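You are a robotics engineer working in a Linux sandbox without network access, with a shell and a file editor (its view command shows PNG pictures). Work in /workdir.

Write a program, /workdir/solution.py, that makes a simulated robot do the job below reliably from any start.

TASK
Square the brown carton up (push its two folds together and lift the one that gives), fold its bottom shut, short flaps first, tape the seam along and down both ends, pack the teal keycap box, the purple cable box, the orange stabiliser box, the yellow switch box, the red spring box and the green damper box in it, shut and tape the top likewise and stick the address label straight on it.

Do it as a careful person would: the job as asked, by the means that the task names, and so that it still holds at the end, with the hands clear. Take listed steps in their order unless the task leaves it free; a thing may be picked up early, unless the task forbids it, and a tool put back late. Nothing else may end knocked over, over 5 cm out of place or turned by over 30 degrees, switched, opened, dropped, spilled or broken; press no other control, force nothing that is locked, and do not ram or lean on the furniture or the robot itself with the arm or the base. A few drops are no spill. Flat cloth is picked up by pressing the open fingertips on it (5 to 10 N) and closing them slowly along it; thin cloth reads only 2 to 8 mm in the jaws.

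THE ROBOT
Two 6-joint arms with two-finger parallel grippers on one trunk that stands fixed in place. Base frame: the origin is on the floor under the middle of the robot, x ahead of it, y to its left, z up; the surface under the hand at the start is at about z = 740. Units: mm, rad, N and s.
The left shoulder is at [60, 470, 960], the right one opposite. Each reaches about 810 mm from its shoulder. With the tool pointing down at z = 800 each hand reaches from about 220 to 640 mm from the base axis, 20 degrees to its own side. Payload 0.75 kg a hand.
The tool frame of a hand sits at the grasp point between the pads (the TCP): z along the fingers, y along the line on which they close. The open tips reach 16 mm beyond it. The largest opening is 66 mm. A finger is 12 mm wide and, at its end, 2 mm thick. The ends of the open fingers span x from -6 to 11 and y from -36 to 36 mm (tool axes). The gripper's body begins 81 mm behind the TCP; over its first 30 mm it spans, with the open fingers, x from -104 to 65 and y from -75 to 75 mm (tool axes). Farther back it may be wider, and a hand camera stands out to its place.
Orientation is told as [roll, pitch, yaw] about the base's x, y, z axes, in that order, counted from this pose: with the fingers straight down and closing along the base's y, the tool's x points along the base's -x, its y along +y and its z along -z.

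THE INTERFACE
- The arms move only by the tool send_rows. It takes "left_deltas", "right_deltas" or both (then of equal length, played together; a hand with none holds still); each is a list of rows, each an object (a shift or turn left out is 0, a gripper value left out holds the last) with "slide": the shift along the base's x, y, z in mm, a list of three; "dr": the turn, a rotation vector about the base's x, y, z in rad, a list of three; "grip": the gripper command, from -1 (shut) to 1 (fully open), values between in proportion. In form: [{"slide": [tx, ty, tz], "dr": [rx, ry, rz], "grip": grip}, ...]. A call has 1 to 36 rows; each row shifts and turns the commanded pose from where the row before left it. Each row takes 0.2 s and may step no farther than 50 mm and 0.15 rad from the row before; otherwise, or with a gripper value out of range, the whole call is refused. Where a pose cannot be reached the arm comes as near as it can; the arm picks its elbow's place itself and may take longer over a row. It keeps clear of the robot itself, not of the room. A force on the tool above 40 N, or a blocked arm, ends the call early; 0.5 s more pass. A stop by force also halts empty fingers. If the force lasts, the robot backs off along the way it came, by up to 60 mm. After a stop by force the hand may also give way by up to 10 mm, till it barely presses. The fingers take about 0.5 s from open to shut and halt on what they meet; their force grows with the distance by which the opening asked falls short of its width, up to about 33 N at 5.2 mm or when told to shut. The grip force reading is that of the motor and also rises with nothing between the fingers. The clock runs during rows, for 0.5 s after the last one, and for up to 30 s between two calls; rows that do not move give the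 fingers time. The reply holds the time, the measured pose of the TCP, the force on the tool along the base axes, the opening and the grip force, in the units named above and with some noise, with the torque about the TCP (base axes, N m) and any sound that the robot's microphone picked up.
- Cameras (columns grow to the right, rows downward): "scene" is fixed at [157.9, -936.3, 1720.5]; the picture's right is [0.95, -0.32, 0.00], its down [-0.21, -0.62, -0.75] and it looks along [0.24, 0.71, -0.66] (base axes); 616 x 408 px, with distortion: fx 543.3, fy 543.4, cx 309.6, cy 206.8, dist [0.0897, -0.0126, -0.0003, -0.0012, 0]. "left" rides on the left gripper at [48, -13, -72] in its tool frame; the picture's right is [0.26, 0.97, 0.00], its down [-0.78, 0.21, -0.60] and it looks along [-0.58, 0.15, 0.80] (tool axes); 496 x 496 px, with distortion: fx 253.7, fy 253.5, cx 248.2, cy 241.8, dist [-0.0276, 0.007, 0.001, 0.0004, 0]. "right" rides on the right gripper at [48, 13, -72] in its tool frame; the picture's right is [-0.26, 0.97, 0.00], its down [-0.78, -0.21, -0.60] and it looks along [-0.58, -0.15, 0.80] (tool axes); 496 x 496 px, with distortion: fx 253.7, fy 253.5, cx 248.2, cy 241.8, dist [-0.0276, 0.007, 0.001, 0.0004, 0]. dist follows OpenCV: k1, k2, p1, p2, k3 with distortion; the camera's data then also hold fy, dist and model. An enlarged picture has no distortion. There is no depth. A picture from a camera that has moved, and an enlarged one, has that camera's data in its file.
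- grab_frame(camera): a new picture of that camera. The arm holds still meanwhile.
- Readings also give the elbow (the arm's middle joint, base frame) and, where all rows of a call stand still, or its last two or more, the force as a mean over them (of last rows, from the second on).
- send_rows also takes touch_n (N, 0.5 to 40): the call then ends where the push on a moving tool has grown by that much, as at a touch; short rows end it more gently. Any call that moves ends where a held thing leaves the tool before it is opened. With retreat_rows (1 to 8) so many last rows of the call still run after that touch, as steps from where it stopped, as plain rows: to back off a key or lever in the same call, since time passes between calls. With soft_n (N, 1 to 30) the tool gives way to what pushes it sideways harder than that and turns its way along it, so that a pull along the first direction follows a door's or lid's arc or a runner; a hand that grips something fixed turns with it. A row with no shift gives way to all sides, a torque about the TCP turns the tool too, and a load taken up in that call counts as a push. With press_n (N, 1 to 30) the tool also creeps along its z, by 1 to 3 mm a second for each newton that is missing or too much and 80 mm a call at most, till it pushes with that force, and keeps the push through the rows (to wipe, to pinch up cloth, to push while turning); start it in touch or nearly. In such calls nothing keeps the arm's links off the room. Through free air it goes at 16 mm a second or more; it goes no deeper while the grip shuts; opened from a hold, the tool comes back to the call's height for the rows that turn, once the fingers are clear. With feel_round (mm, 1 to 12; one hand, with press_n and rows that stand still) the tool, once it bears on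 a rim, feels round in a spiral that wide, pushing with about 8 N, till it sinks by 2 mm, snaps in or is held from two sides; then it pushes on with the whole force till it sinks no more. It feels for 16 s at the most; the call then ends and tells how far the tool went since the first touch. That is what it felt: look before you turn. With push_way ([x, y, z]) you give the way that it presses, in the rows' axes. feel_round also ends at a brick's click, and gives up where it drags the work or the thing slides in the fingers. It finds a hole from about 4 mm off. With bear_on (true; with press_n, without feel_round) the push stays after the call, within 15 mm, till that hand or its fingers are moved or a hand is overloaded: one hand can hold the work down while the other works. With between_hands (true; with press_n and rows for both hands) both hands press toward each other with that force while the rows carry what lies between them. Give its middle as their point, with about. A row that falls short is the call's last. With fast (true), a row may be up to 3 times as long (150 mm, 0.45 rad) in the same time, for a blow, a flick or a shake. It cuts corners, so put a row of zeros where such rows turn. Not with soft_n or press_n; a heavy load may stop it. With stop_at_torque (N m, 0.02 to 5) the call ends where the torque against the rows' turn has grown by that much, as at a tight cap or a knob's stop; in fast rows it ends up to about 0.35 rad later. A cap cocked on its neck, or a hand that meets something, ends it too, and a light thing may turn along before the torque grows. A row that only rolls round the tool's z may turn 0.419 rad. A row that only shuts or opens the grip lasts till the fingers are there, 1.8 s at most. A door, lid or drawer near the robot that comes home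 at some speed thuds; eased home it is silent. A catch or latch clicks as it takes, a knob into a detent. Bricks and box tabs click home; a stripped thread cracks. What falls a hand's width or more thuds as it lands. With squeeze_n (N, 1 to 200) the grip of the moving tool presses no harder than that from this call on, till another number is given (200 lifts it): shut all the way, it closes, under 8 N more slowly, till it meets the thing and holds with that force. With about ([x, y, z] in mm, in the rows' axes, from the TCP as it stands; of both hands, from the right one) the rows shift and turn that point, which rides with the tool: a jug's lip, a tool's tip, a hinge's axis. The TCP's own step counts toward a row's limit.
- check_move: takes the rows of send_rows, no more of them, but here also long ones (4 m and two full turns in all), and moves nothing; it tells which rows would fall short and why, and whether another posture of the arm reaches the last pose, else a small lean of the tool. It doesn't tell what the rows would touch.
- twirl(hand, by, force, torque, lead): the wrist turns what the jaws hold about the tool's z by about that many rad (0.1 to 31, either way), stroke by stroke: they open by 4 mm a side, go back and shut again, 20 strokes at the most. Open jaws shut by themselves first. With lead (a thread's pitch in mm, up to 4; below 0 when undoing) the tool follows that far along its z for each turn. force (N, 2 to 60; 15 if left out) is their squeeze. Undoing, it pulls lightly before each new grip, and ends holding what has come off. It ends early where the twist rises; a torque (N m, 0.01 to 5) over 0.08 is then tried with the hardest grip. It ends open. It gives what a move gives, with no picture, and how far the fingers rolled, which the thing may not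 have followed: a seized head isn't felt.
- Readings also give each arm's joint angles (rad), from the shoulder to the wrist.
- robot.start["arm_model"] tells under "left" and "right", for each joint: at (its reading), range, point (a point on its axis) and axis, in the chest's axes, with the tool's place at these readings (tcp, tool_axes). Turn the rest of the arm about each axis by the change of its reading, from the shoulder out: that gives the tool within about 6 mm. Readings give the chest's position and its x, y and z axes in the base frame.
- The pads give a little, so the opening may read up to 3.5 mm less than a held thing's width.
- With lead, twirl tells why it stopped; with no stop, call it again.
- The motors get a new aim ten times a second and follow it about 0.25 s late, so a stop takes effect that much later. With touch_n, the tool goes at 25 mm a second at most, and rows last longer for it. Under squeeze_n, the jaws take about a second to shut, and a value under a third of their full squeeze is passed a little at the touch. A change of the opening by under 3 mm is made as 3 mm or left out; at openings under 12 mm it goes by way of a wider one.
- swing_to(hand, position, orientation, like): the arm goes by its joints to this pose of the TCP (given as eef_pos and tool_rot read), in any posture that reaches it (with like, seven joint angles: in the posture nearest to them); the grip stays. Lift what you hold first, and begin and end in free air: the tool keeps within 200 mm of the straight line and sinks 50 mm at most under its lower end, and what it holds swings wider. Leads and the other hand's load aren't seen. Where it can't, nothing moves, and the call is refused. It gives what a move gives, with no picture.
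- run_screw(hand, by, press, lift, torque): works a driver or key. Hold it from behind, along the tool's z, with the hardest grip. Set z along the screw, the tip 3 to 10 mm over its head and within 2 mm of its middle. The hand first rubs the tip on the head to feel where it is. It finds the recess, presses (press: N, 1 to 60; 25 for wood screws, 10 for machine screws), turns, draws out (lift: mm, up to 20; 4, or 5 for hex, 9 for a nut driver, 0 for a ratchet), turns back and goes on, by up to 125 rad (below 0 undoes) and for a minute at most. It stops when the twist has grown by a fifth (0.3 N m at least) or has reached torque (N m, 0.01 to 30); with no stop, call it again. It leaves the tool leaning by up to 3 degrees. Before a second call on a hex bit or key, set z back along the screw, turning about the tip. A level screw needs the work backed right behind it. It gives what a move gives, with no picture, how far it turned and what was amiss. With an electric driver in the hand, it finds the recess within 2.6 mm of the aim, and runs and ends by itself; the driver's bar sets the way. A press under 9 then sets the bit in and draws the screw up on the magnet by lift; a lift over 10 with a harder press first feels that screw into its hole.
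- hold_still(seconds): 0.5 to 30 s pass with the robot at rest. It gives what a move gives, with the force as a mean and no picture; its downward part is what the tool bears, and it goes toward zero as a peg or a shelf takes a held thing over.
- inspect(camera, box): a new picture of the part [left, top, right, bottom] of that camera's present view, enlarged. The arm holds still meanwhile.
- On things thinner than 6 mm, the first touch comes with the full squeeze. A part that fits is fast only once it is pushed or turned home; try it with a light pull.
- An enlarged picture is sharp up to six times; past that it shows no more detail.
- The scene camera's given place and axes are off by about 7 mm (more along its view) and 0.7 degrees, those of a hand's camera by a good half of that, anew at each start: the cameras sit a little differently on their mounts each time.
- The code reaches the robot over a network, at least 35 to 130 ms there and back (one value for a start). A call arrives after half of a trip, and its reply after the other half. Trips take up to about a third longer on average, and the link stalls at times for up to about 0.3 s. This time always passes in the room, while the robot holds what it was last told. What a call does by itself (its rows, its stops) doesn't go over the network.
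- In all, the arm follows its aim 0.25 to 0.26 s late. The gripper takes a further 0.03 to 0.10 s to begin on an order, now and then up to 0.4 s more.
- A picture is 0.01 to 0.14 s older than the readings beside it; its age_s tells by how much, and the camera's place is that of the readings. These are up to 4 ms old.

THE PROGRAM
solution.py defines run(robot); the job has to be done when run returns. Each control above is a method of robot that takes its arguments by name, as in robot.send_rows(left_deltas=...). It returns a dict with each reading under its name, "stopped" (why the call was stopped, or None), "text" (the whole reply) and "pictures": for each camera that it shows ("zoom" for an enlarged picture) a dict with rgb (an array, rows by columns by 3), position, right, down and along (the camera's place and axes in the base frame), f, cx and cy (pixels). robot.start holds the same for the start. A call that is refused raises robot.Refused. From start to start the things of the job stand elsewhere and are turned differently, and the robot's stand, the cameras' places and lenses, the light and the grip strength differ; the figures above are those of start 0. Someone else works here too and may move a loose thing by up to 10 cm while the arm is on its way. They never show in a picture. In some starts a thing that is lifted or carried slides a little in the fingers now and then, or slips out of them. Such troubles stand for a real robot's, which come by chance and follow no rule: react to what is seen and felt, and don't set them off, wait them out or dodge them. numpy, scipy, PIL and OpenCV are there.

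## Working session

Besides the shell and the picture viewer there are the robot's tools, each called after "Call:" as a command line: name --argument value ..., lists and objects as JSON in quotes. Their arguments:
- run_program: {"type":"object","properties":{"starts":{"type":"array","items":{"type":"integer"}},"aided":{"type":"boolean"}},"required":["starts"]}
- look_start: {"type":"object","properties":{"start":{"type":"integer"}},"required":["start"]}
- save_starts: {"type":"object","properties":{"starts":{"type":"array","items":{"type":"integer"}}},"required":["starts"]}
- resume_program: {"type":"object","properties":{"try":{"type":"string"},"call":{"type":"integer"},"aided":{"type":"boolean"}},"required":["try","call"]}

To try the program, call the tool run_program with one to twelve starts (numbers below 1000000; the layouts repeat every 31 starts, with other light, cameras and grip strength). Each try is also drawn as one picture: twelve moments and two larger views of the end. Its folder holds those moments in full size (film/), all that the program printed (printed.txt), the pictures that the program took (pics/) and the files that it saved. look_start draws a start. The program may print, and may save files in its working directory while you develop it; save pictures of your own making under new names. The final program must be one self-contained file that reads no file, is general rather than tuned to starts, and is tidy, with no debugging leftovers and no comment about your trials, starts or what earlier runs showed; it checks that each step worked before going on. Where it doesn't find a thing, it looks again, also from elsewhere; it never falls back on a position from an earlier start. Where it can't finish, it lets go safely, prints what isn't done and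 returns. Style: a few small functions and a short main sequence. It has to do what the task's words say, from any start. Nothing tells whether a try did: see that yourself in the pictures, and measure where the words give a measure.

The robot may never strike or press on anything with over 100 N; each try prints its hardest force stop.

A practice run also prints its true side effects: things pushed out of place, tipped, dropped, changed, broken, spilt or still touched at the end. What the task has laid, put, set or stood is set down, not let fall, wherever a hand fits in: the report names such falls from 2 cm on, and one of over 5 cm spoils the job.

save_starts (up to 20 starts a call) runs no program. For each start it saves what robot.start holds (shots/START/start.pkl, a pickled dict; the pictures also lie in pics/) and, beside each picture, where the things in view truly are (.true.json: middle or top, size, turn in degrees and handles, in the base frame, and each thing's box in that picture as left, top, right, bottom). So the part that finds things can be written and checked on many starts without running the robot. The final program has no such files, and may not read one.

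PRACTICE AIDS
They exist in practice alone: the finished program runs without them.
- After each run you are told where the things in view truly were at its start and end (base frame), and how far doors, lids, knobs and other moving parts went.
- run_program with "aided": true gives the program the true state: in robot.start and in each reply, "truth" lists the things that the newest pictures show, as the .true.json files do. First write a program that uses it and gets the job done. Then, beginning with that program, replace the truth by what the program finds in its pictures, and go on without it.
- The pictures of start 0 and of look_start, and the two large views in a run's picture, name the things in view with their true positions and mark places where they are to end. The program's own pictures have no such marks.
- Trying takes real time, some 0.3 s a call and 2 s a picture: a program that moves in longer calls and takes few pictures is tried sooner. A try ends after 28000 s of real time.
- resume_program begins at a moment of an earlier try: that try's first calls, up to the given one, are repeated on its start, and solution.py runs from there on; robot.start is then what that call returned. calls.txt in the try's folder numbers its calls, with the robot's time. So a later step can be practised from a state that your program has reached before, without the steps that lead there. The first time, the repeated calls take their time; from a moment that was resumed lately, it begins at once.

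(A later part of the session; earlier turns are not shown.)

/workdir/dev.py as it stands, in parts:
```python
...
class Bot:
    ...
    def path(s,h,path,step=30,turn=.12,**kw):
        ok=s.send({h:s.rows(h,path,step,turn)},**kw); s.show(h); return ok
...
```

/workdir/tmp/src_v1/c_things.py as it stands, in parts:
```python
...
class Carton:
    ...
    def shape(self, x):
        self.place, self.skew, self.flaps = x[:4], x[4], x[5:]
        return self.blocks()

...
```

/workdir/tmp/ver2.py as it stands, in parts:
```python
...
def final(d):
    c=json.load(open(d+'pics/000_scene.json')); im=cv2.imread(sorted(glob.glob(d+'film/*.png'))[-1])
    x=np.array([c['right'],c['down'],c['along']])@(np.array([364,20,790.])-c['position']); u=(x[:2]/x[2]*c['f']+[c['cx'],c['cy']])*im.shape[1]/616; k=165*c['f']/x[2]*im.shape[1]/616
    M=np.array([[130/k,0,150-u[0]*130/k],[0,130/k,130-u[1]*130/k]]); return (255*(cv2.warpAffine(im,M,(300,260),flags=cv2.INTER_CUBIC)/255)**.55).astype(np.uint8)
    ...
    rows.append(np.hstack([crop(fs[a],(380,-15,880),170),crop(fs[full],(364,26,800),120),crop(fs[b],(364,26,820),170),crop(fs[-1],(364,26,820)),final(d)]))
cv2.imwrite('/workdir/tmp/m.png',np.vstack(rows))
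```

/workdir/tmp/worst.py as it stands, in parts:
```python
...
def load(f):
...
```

View /workdir/tmp/m1.png

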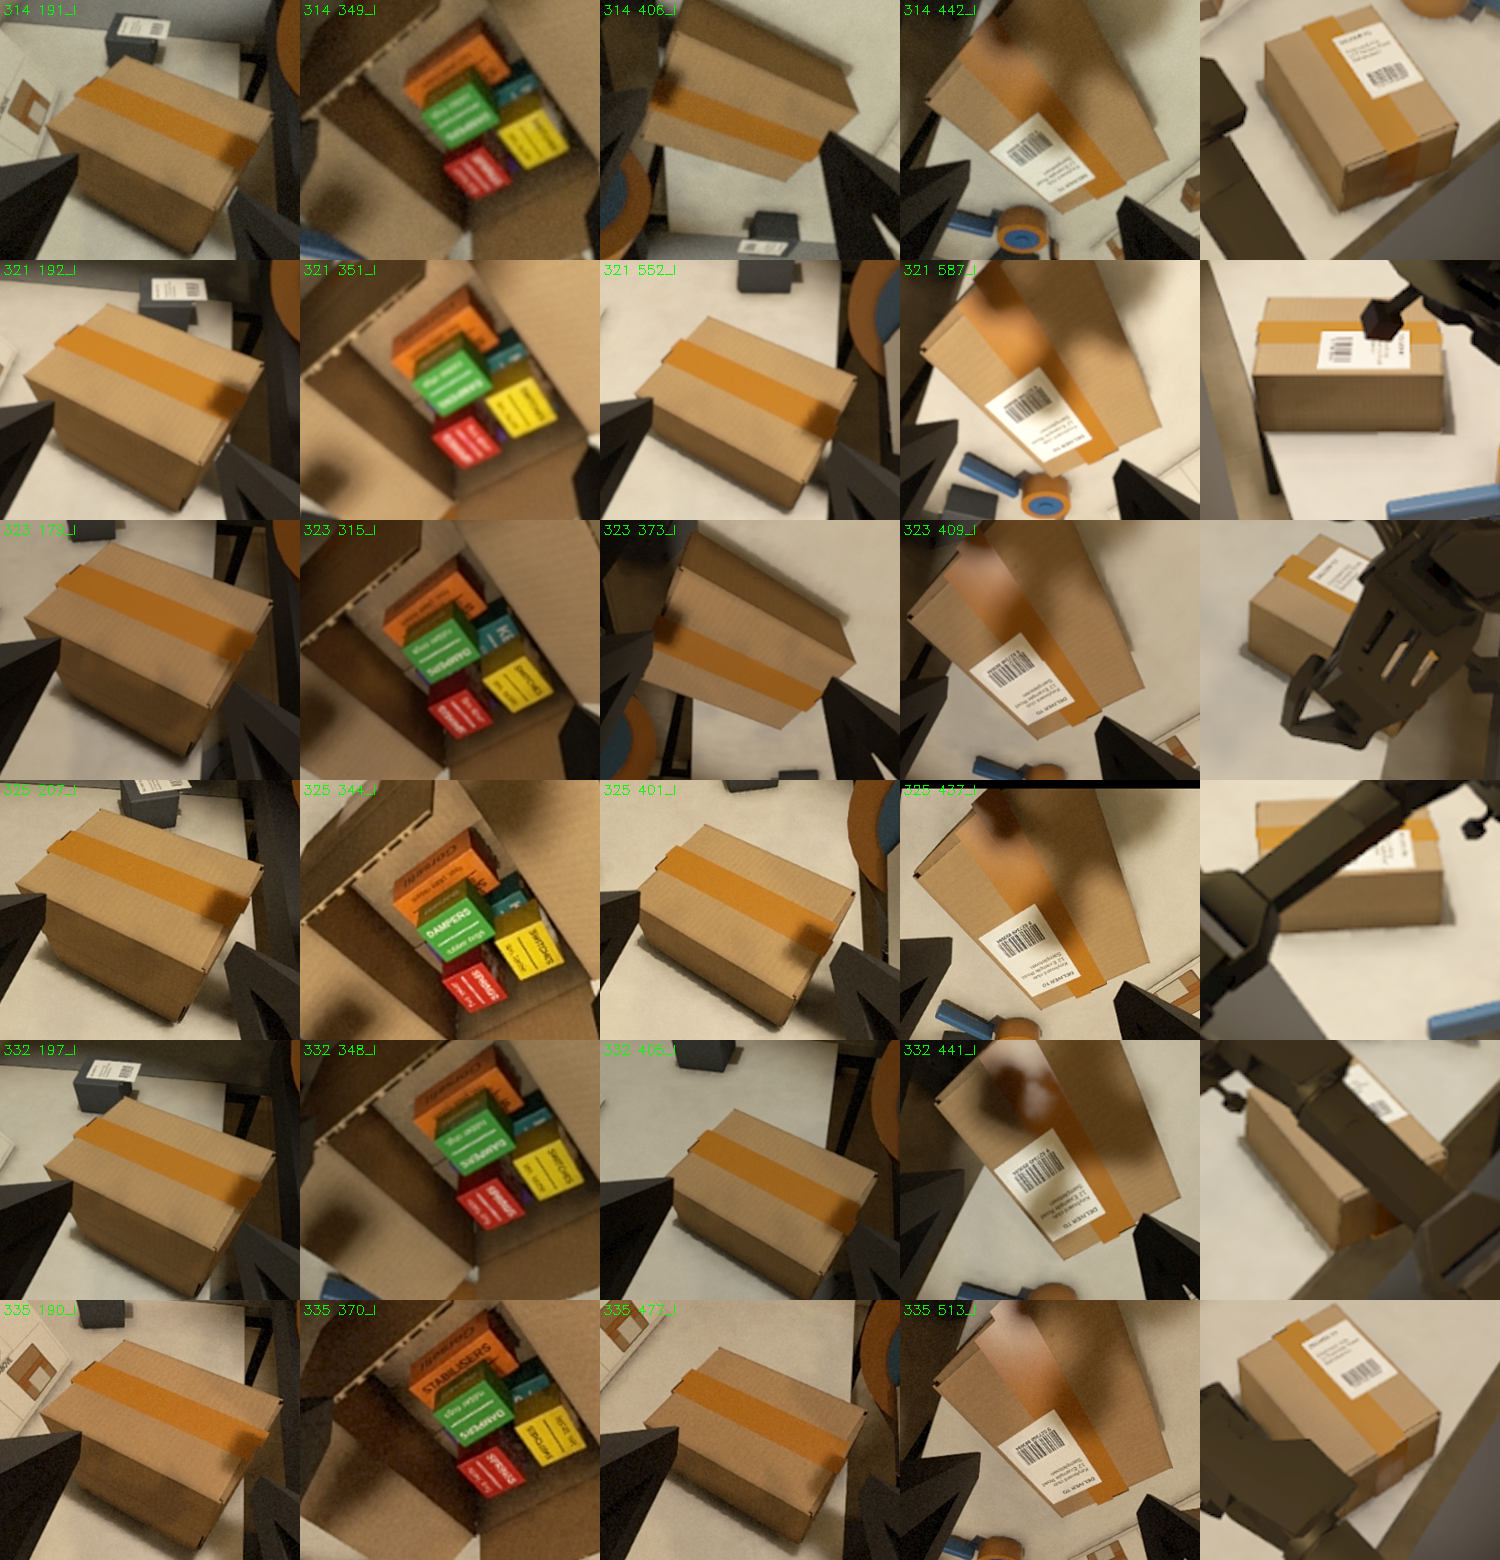

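View /workdir/tmp/m2.png

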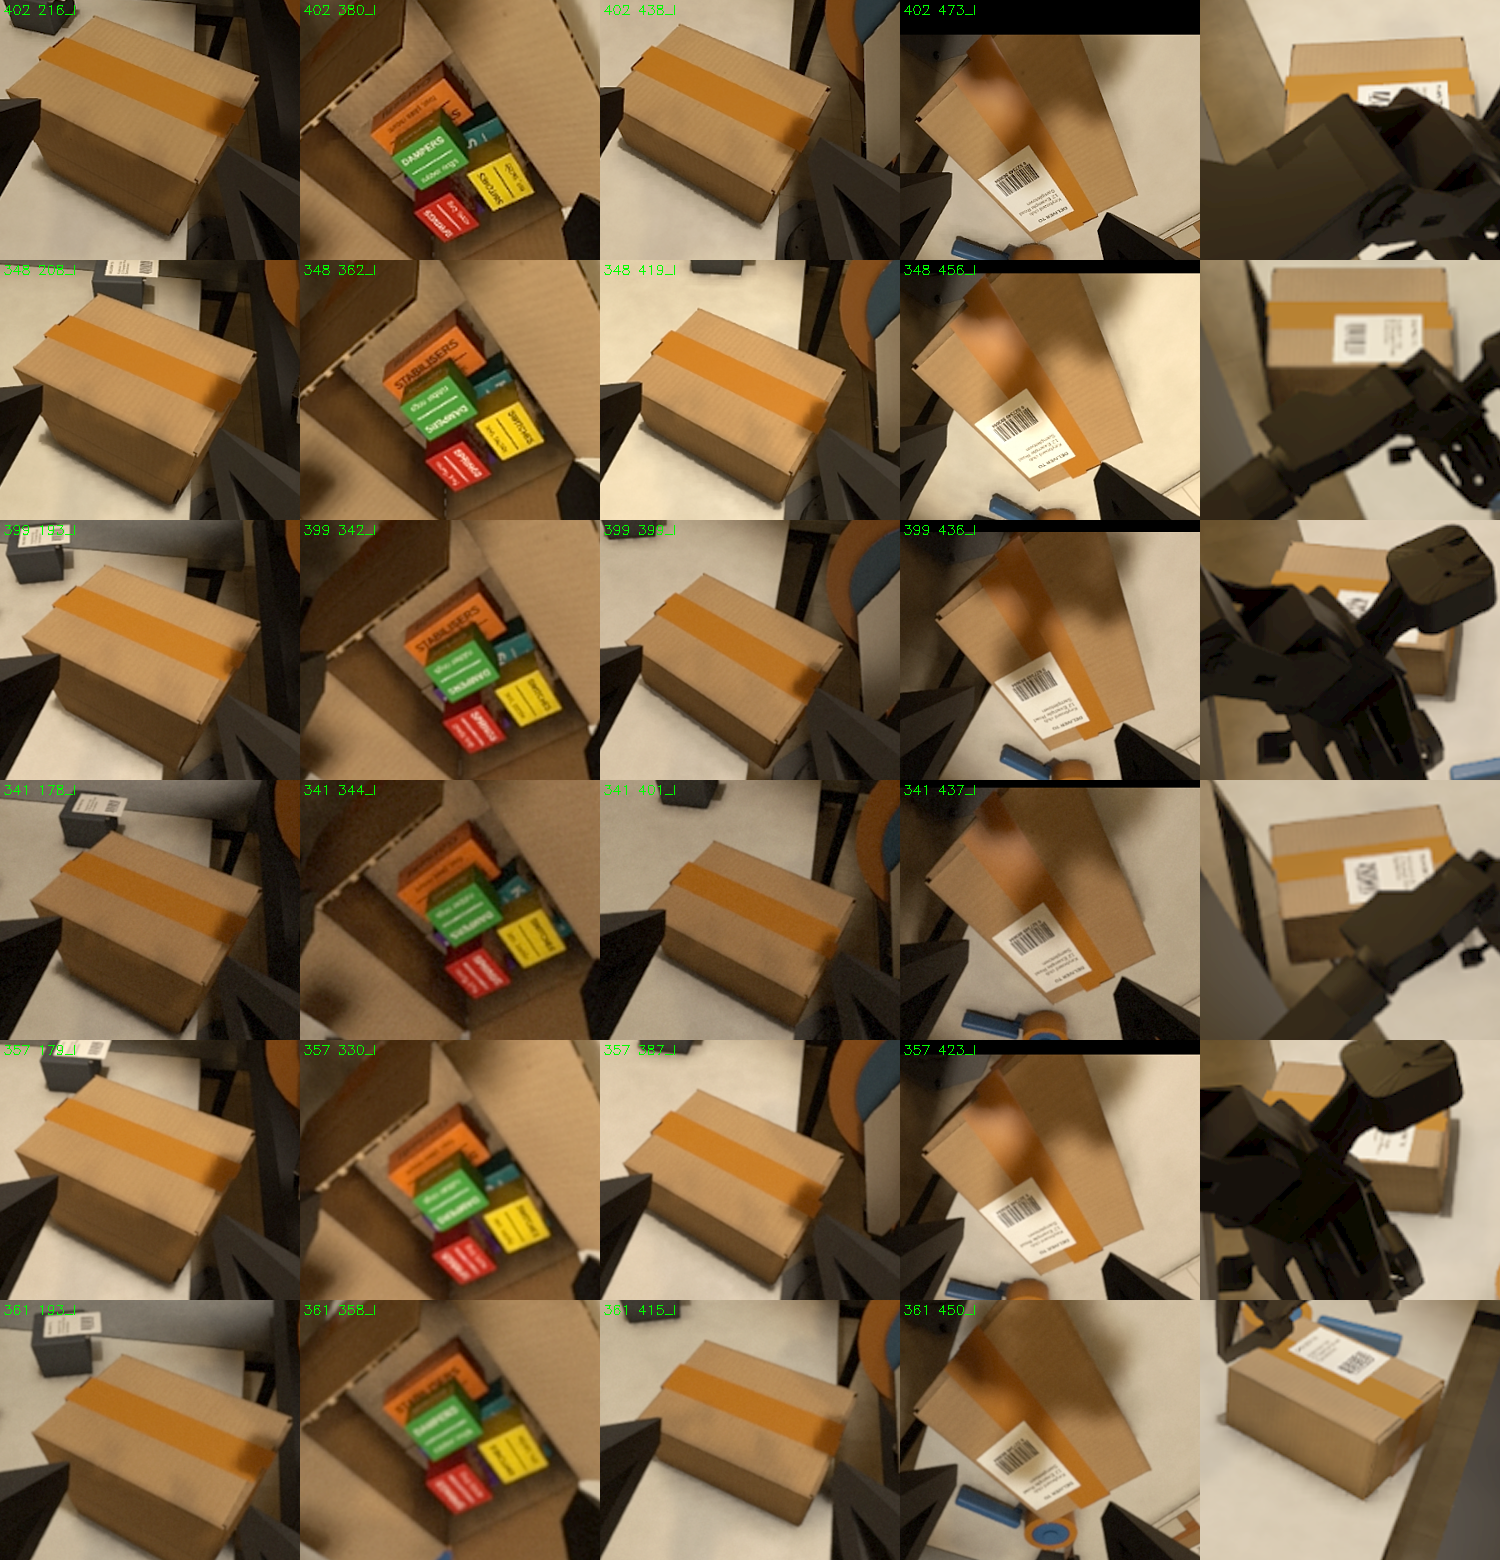

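```bash
cd /workdir; python3 - <<'E'
import cv2,glob,json,numpy as np,os
def crop(f,pt,r,S=420,c=None):
    im=cv2.imread(f); sc=im.shape[1]/616 if c else 1; c=c or json.load(open(f[:-3]+'json')); x=np.array([c['right'],c['down'],c['along']])@(np.array(pt,float)-c['position']); u=(x[:2]/x[2]*c['f']+[c['cx'],c['cy']])*sc
    k=r*c['f']/x[2]*sc; M=np.array([[S/2/k,0,S/2-u[0]*S/2/k],[0,S/2/k,S/2-u[1]*S/2/k]]); im=cv2.warpAffine(im,M,(S,S),flags=cv2.INTER_CUBIC)
    im=(255*(im/255)**.65).astype(np.uint8); cv2.putText(im,f.split('/')[-3][9:]+' '+os.path.basename(f),(3,14),0,.45,(0,255,0),1); return im
g=lambda s,n:glob.glob(f'runs/118_start{s}/pics/{n:03d}_*.png')[0]
ims=[crop(g(321,n),(364,26,800),170) for n in (418,420,466,468,514,516)]+[crop(g(335,n),(364,26,800),170) for n in (437,439)]
c=json.load(open('runs/118_start335/pics/000_scene.json'))
ims+=[crop(f,(300,50,790),150,c=c) for f in sorted(glob.glob('runs/118_start335/film/*.png'))[-2:]]
ims+=[crop(g(399,n),(500,-220,770),220) for n in (153,157)]
cv2.imwrite('tmp/m.png',np.vstack([np.hstack(ims[i:i+4]) for i in range(0,12,4)]))
E
python3 - <<'E'
for s,a,b in ((321,386,414),(321,531,552),(335,406,432)):
    import glob,os
    d=f'/workdir/runs/118_start{s}/'; L=[l.split() for l in open(d+'calls.txt') if l[0].isdigit()]; pics=[int(os.path.basename(f)[:3]) for f in sorted(glob.glob(d+'pics/*.png'))][3:]
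    G=[i for i,l in enumerate(L) if l[-1]=='grab_frame']; k=[G[i] for i,p in enumerate(pics) if a<=p<=b]
    print(s,L[k[0]][0],[round(float(L[i][1])-float(L[i-1][1]),1) for i in range(k[0]+1,k[-1]+1)])
E
```

```text
321 340 [3.7, 4.2, 3.9, 2.6, 4.3, 5.2, 4.1, 7.8, 0.9, 2.4, 2.1, 2.6, 1.8, 1.8, 1.9, 1.6, 1.6, 3.3, 3.2, 4.9, 5.0, 0.2]
321 478 [3.8, 4.2, 3.8, 2.7, 4.2, 5.2, 4.1, 7.8, 0.9, 2.4, 2.0, 2.7, 1.8, 3.4, 3.3, 6.3, 0.1, 0.4]
335 361 [3.7, 4.3, 3.9, 2.7, 4.3, 5.2, 4.1, 7.9, 0.8, 2.5, 2.0, 2.7, 1.8, 1.9, 1.6, 1.7, 1.7, 3.2, 3.3, 4.6, 6.1, 0.2]
```

View /workdir/tmp/m.png

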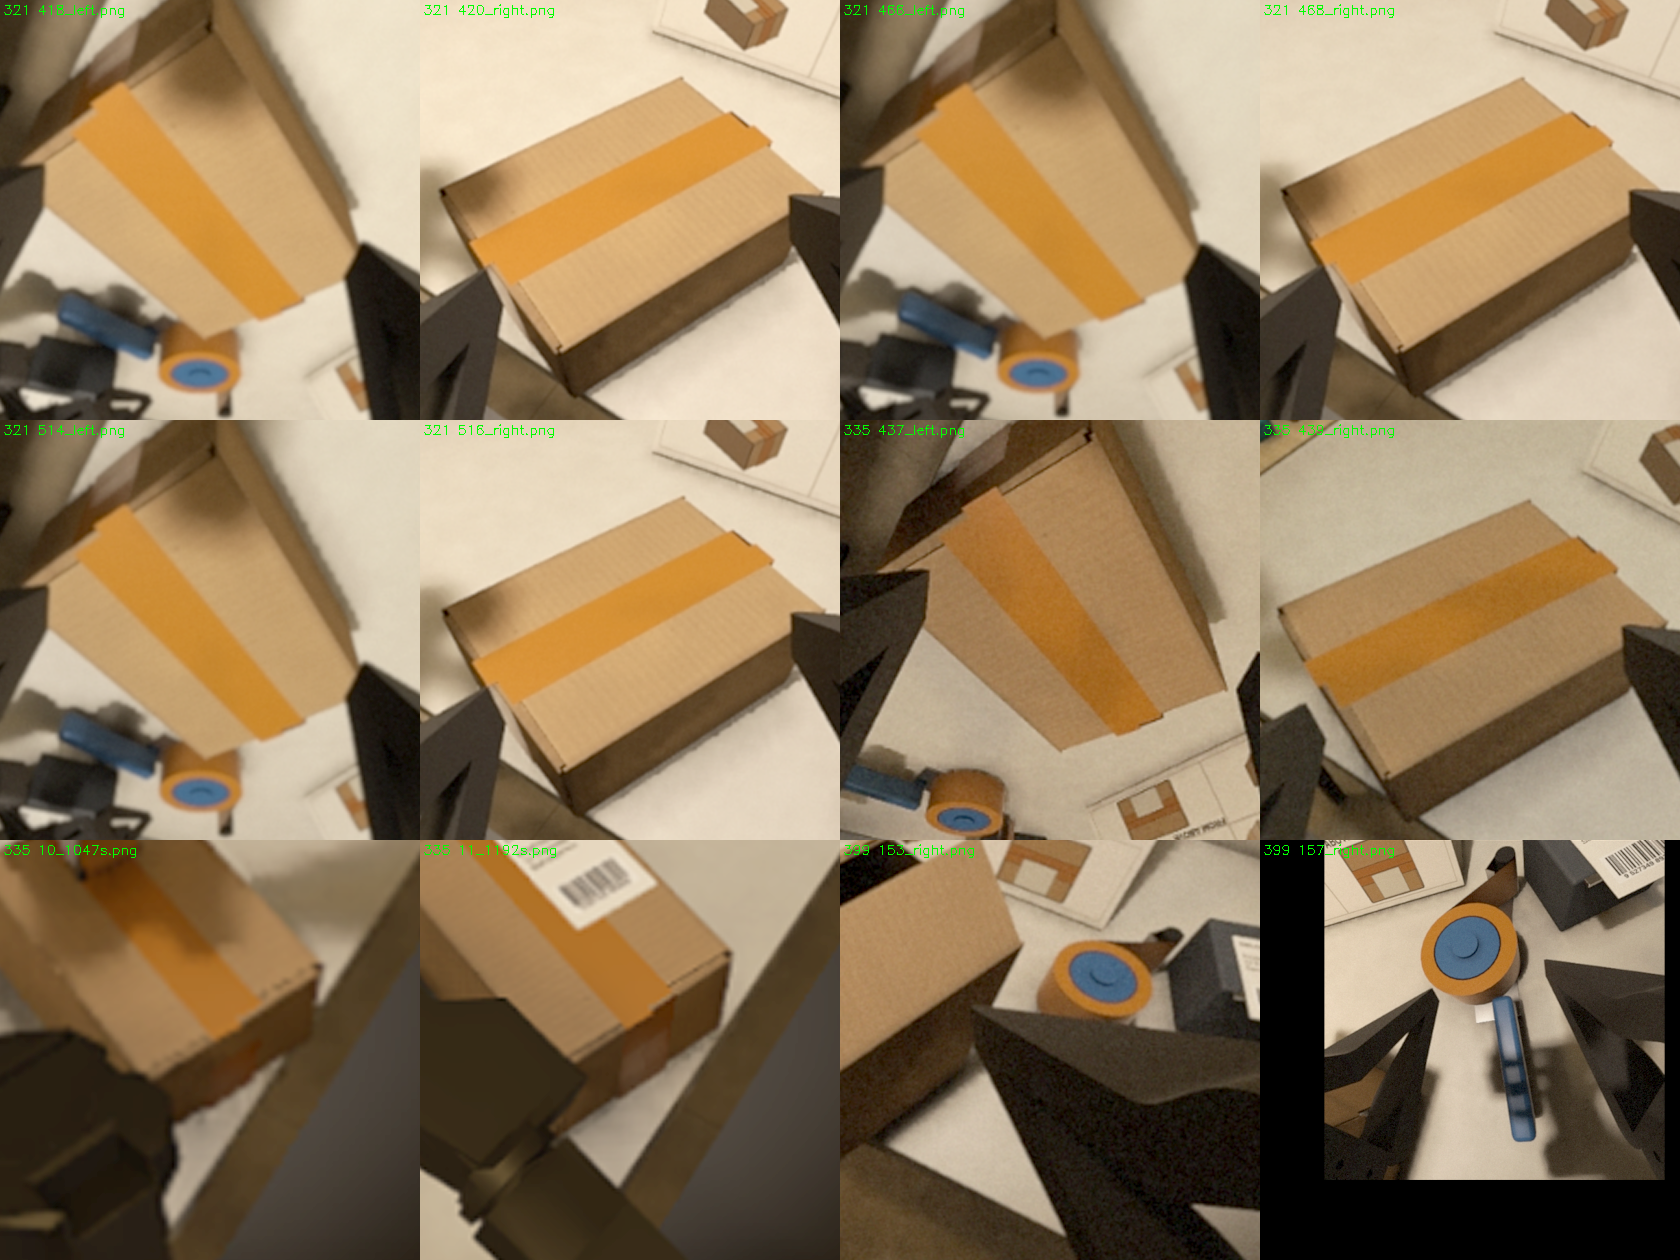

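```bash
cd /workdir; cmp solution.py runs/118_start361/solution.py && cmp solution.py runs/117_start311/solution.py && echo "identical to the tried file"; grep -nE "^(import|from) |open\(|imread|imwrite|pickle|truth|print\(|sleep" solution.py; echo ---; grep -n "#" solution.py | sed 's/.*# //'
```

```text
identical to the tried file
1:import re
2:from contextlib import suppress
3:from itertools import chain, combinations, product
4:from typing import NamedTuple
6:import cv2
7:import numpy as np
8:from scipy.spatial.transform import Rotation
670:def footprint(blocks, yaw):
681:        beyond = footprint(blocks, yaw)
1307:            needed = footprint([(HERE, half), (HERE, vec(12, 36, 1))], yaw) < 8
1374:    def break_open(self):
1413:            self.break_open()
1652:            print("Mishap:", reason)
1675:            print("Not done:", ", ".join(name for name, _ in steps[number:]))
1677:    print("The carton is packed, taped and labelled.")
---
middle of the shut fingertips, tool axes
a hand that falls this short in its roll still does its work
N mm a radian
radians of sag for each N mm of the arm's weight
how far ahead and how high the robot's own frame reaches
outline of a hand
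---------------------------------------------------------------- geometry
---------------------------------------------------------------- the arms
errors of the joints, the foot and the camera
easing off keeps the soft joints from overshooting
---------------------------------------------------------------- pictures
hue, its width,
saturation from and to,
least brightness
---------------------------------------------------------------- shapes: lists of blocks, each a frame and its half sizes
their middles
---------------------------------------------------------------- the table from above
---------------------------------------------------------------- the things of the job
on the tape gun, which points along x from its handle
the gun standing on its roller and the end of its handle
colour, shape,
height of its middle and of its colour
weight, its centre, where it pushes
the carton's walls
from above, a box on its end passes for a flat one
its lowest corner keeps its height
an upright face that counted as the top goes on to do so
x, y, z and yaw
the angle between two walls
the angle of the flaps at the other end
the outline is the same with the taped end up or down
---------------------------------------------------------------- ways for the hands: lists of poses, some with a push
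pitch and sideways
x, y, height and yaw in the
carton; grasp off the middle
the label's end gets bent upward
---------------------------------------------------------------- the job
where the open carton is within reach for packing and for taping
the grasps of things not yet set down; where the tape gun belongs
a box may fall on another
if its head has sunk in the fingers, the table lifts it again
the left hand may be holding the carton against the tape's pull
the tape ties the gun to the carton, so the best way out is on
```

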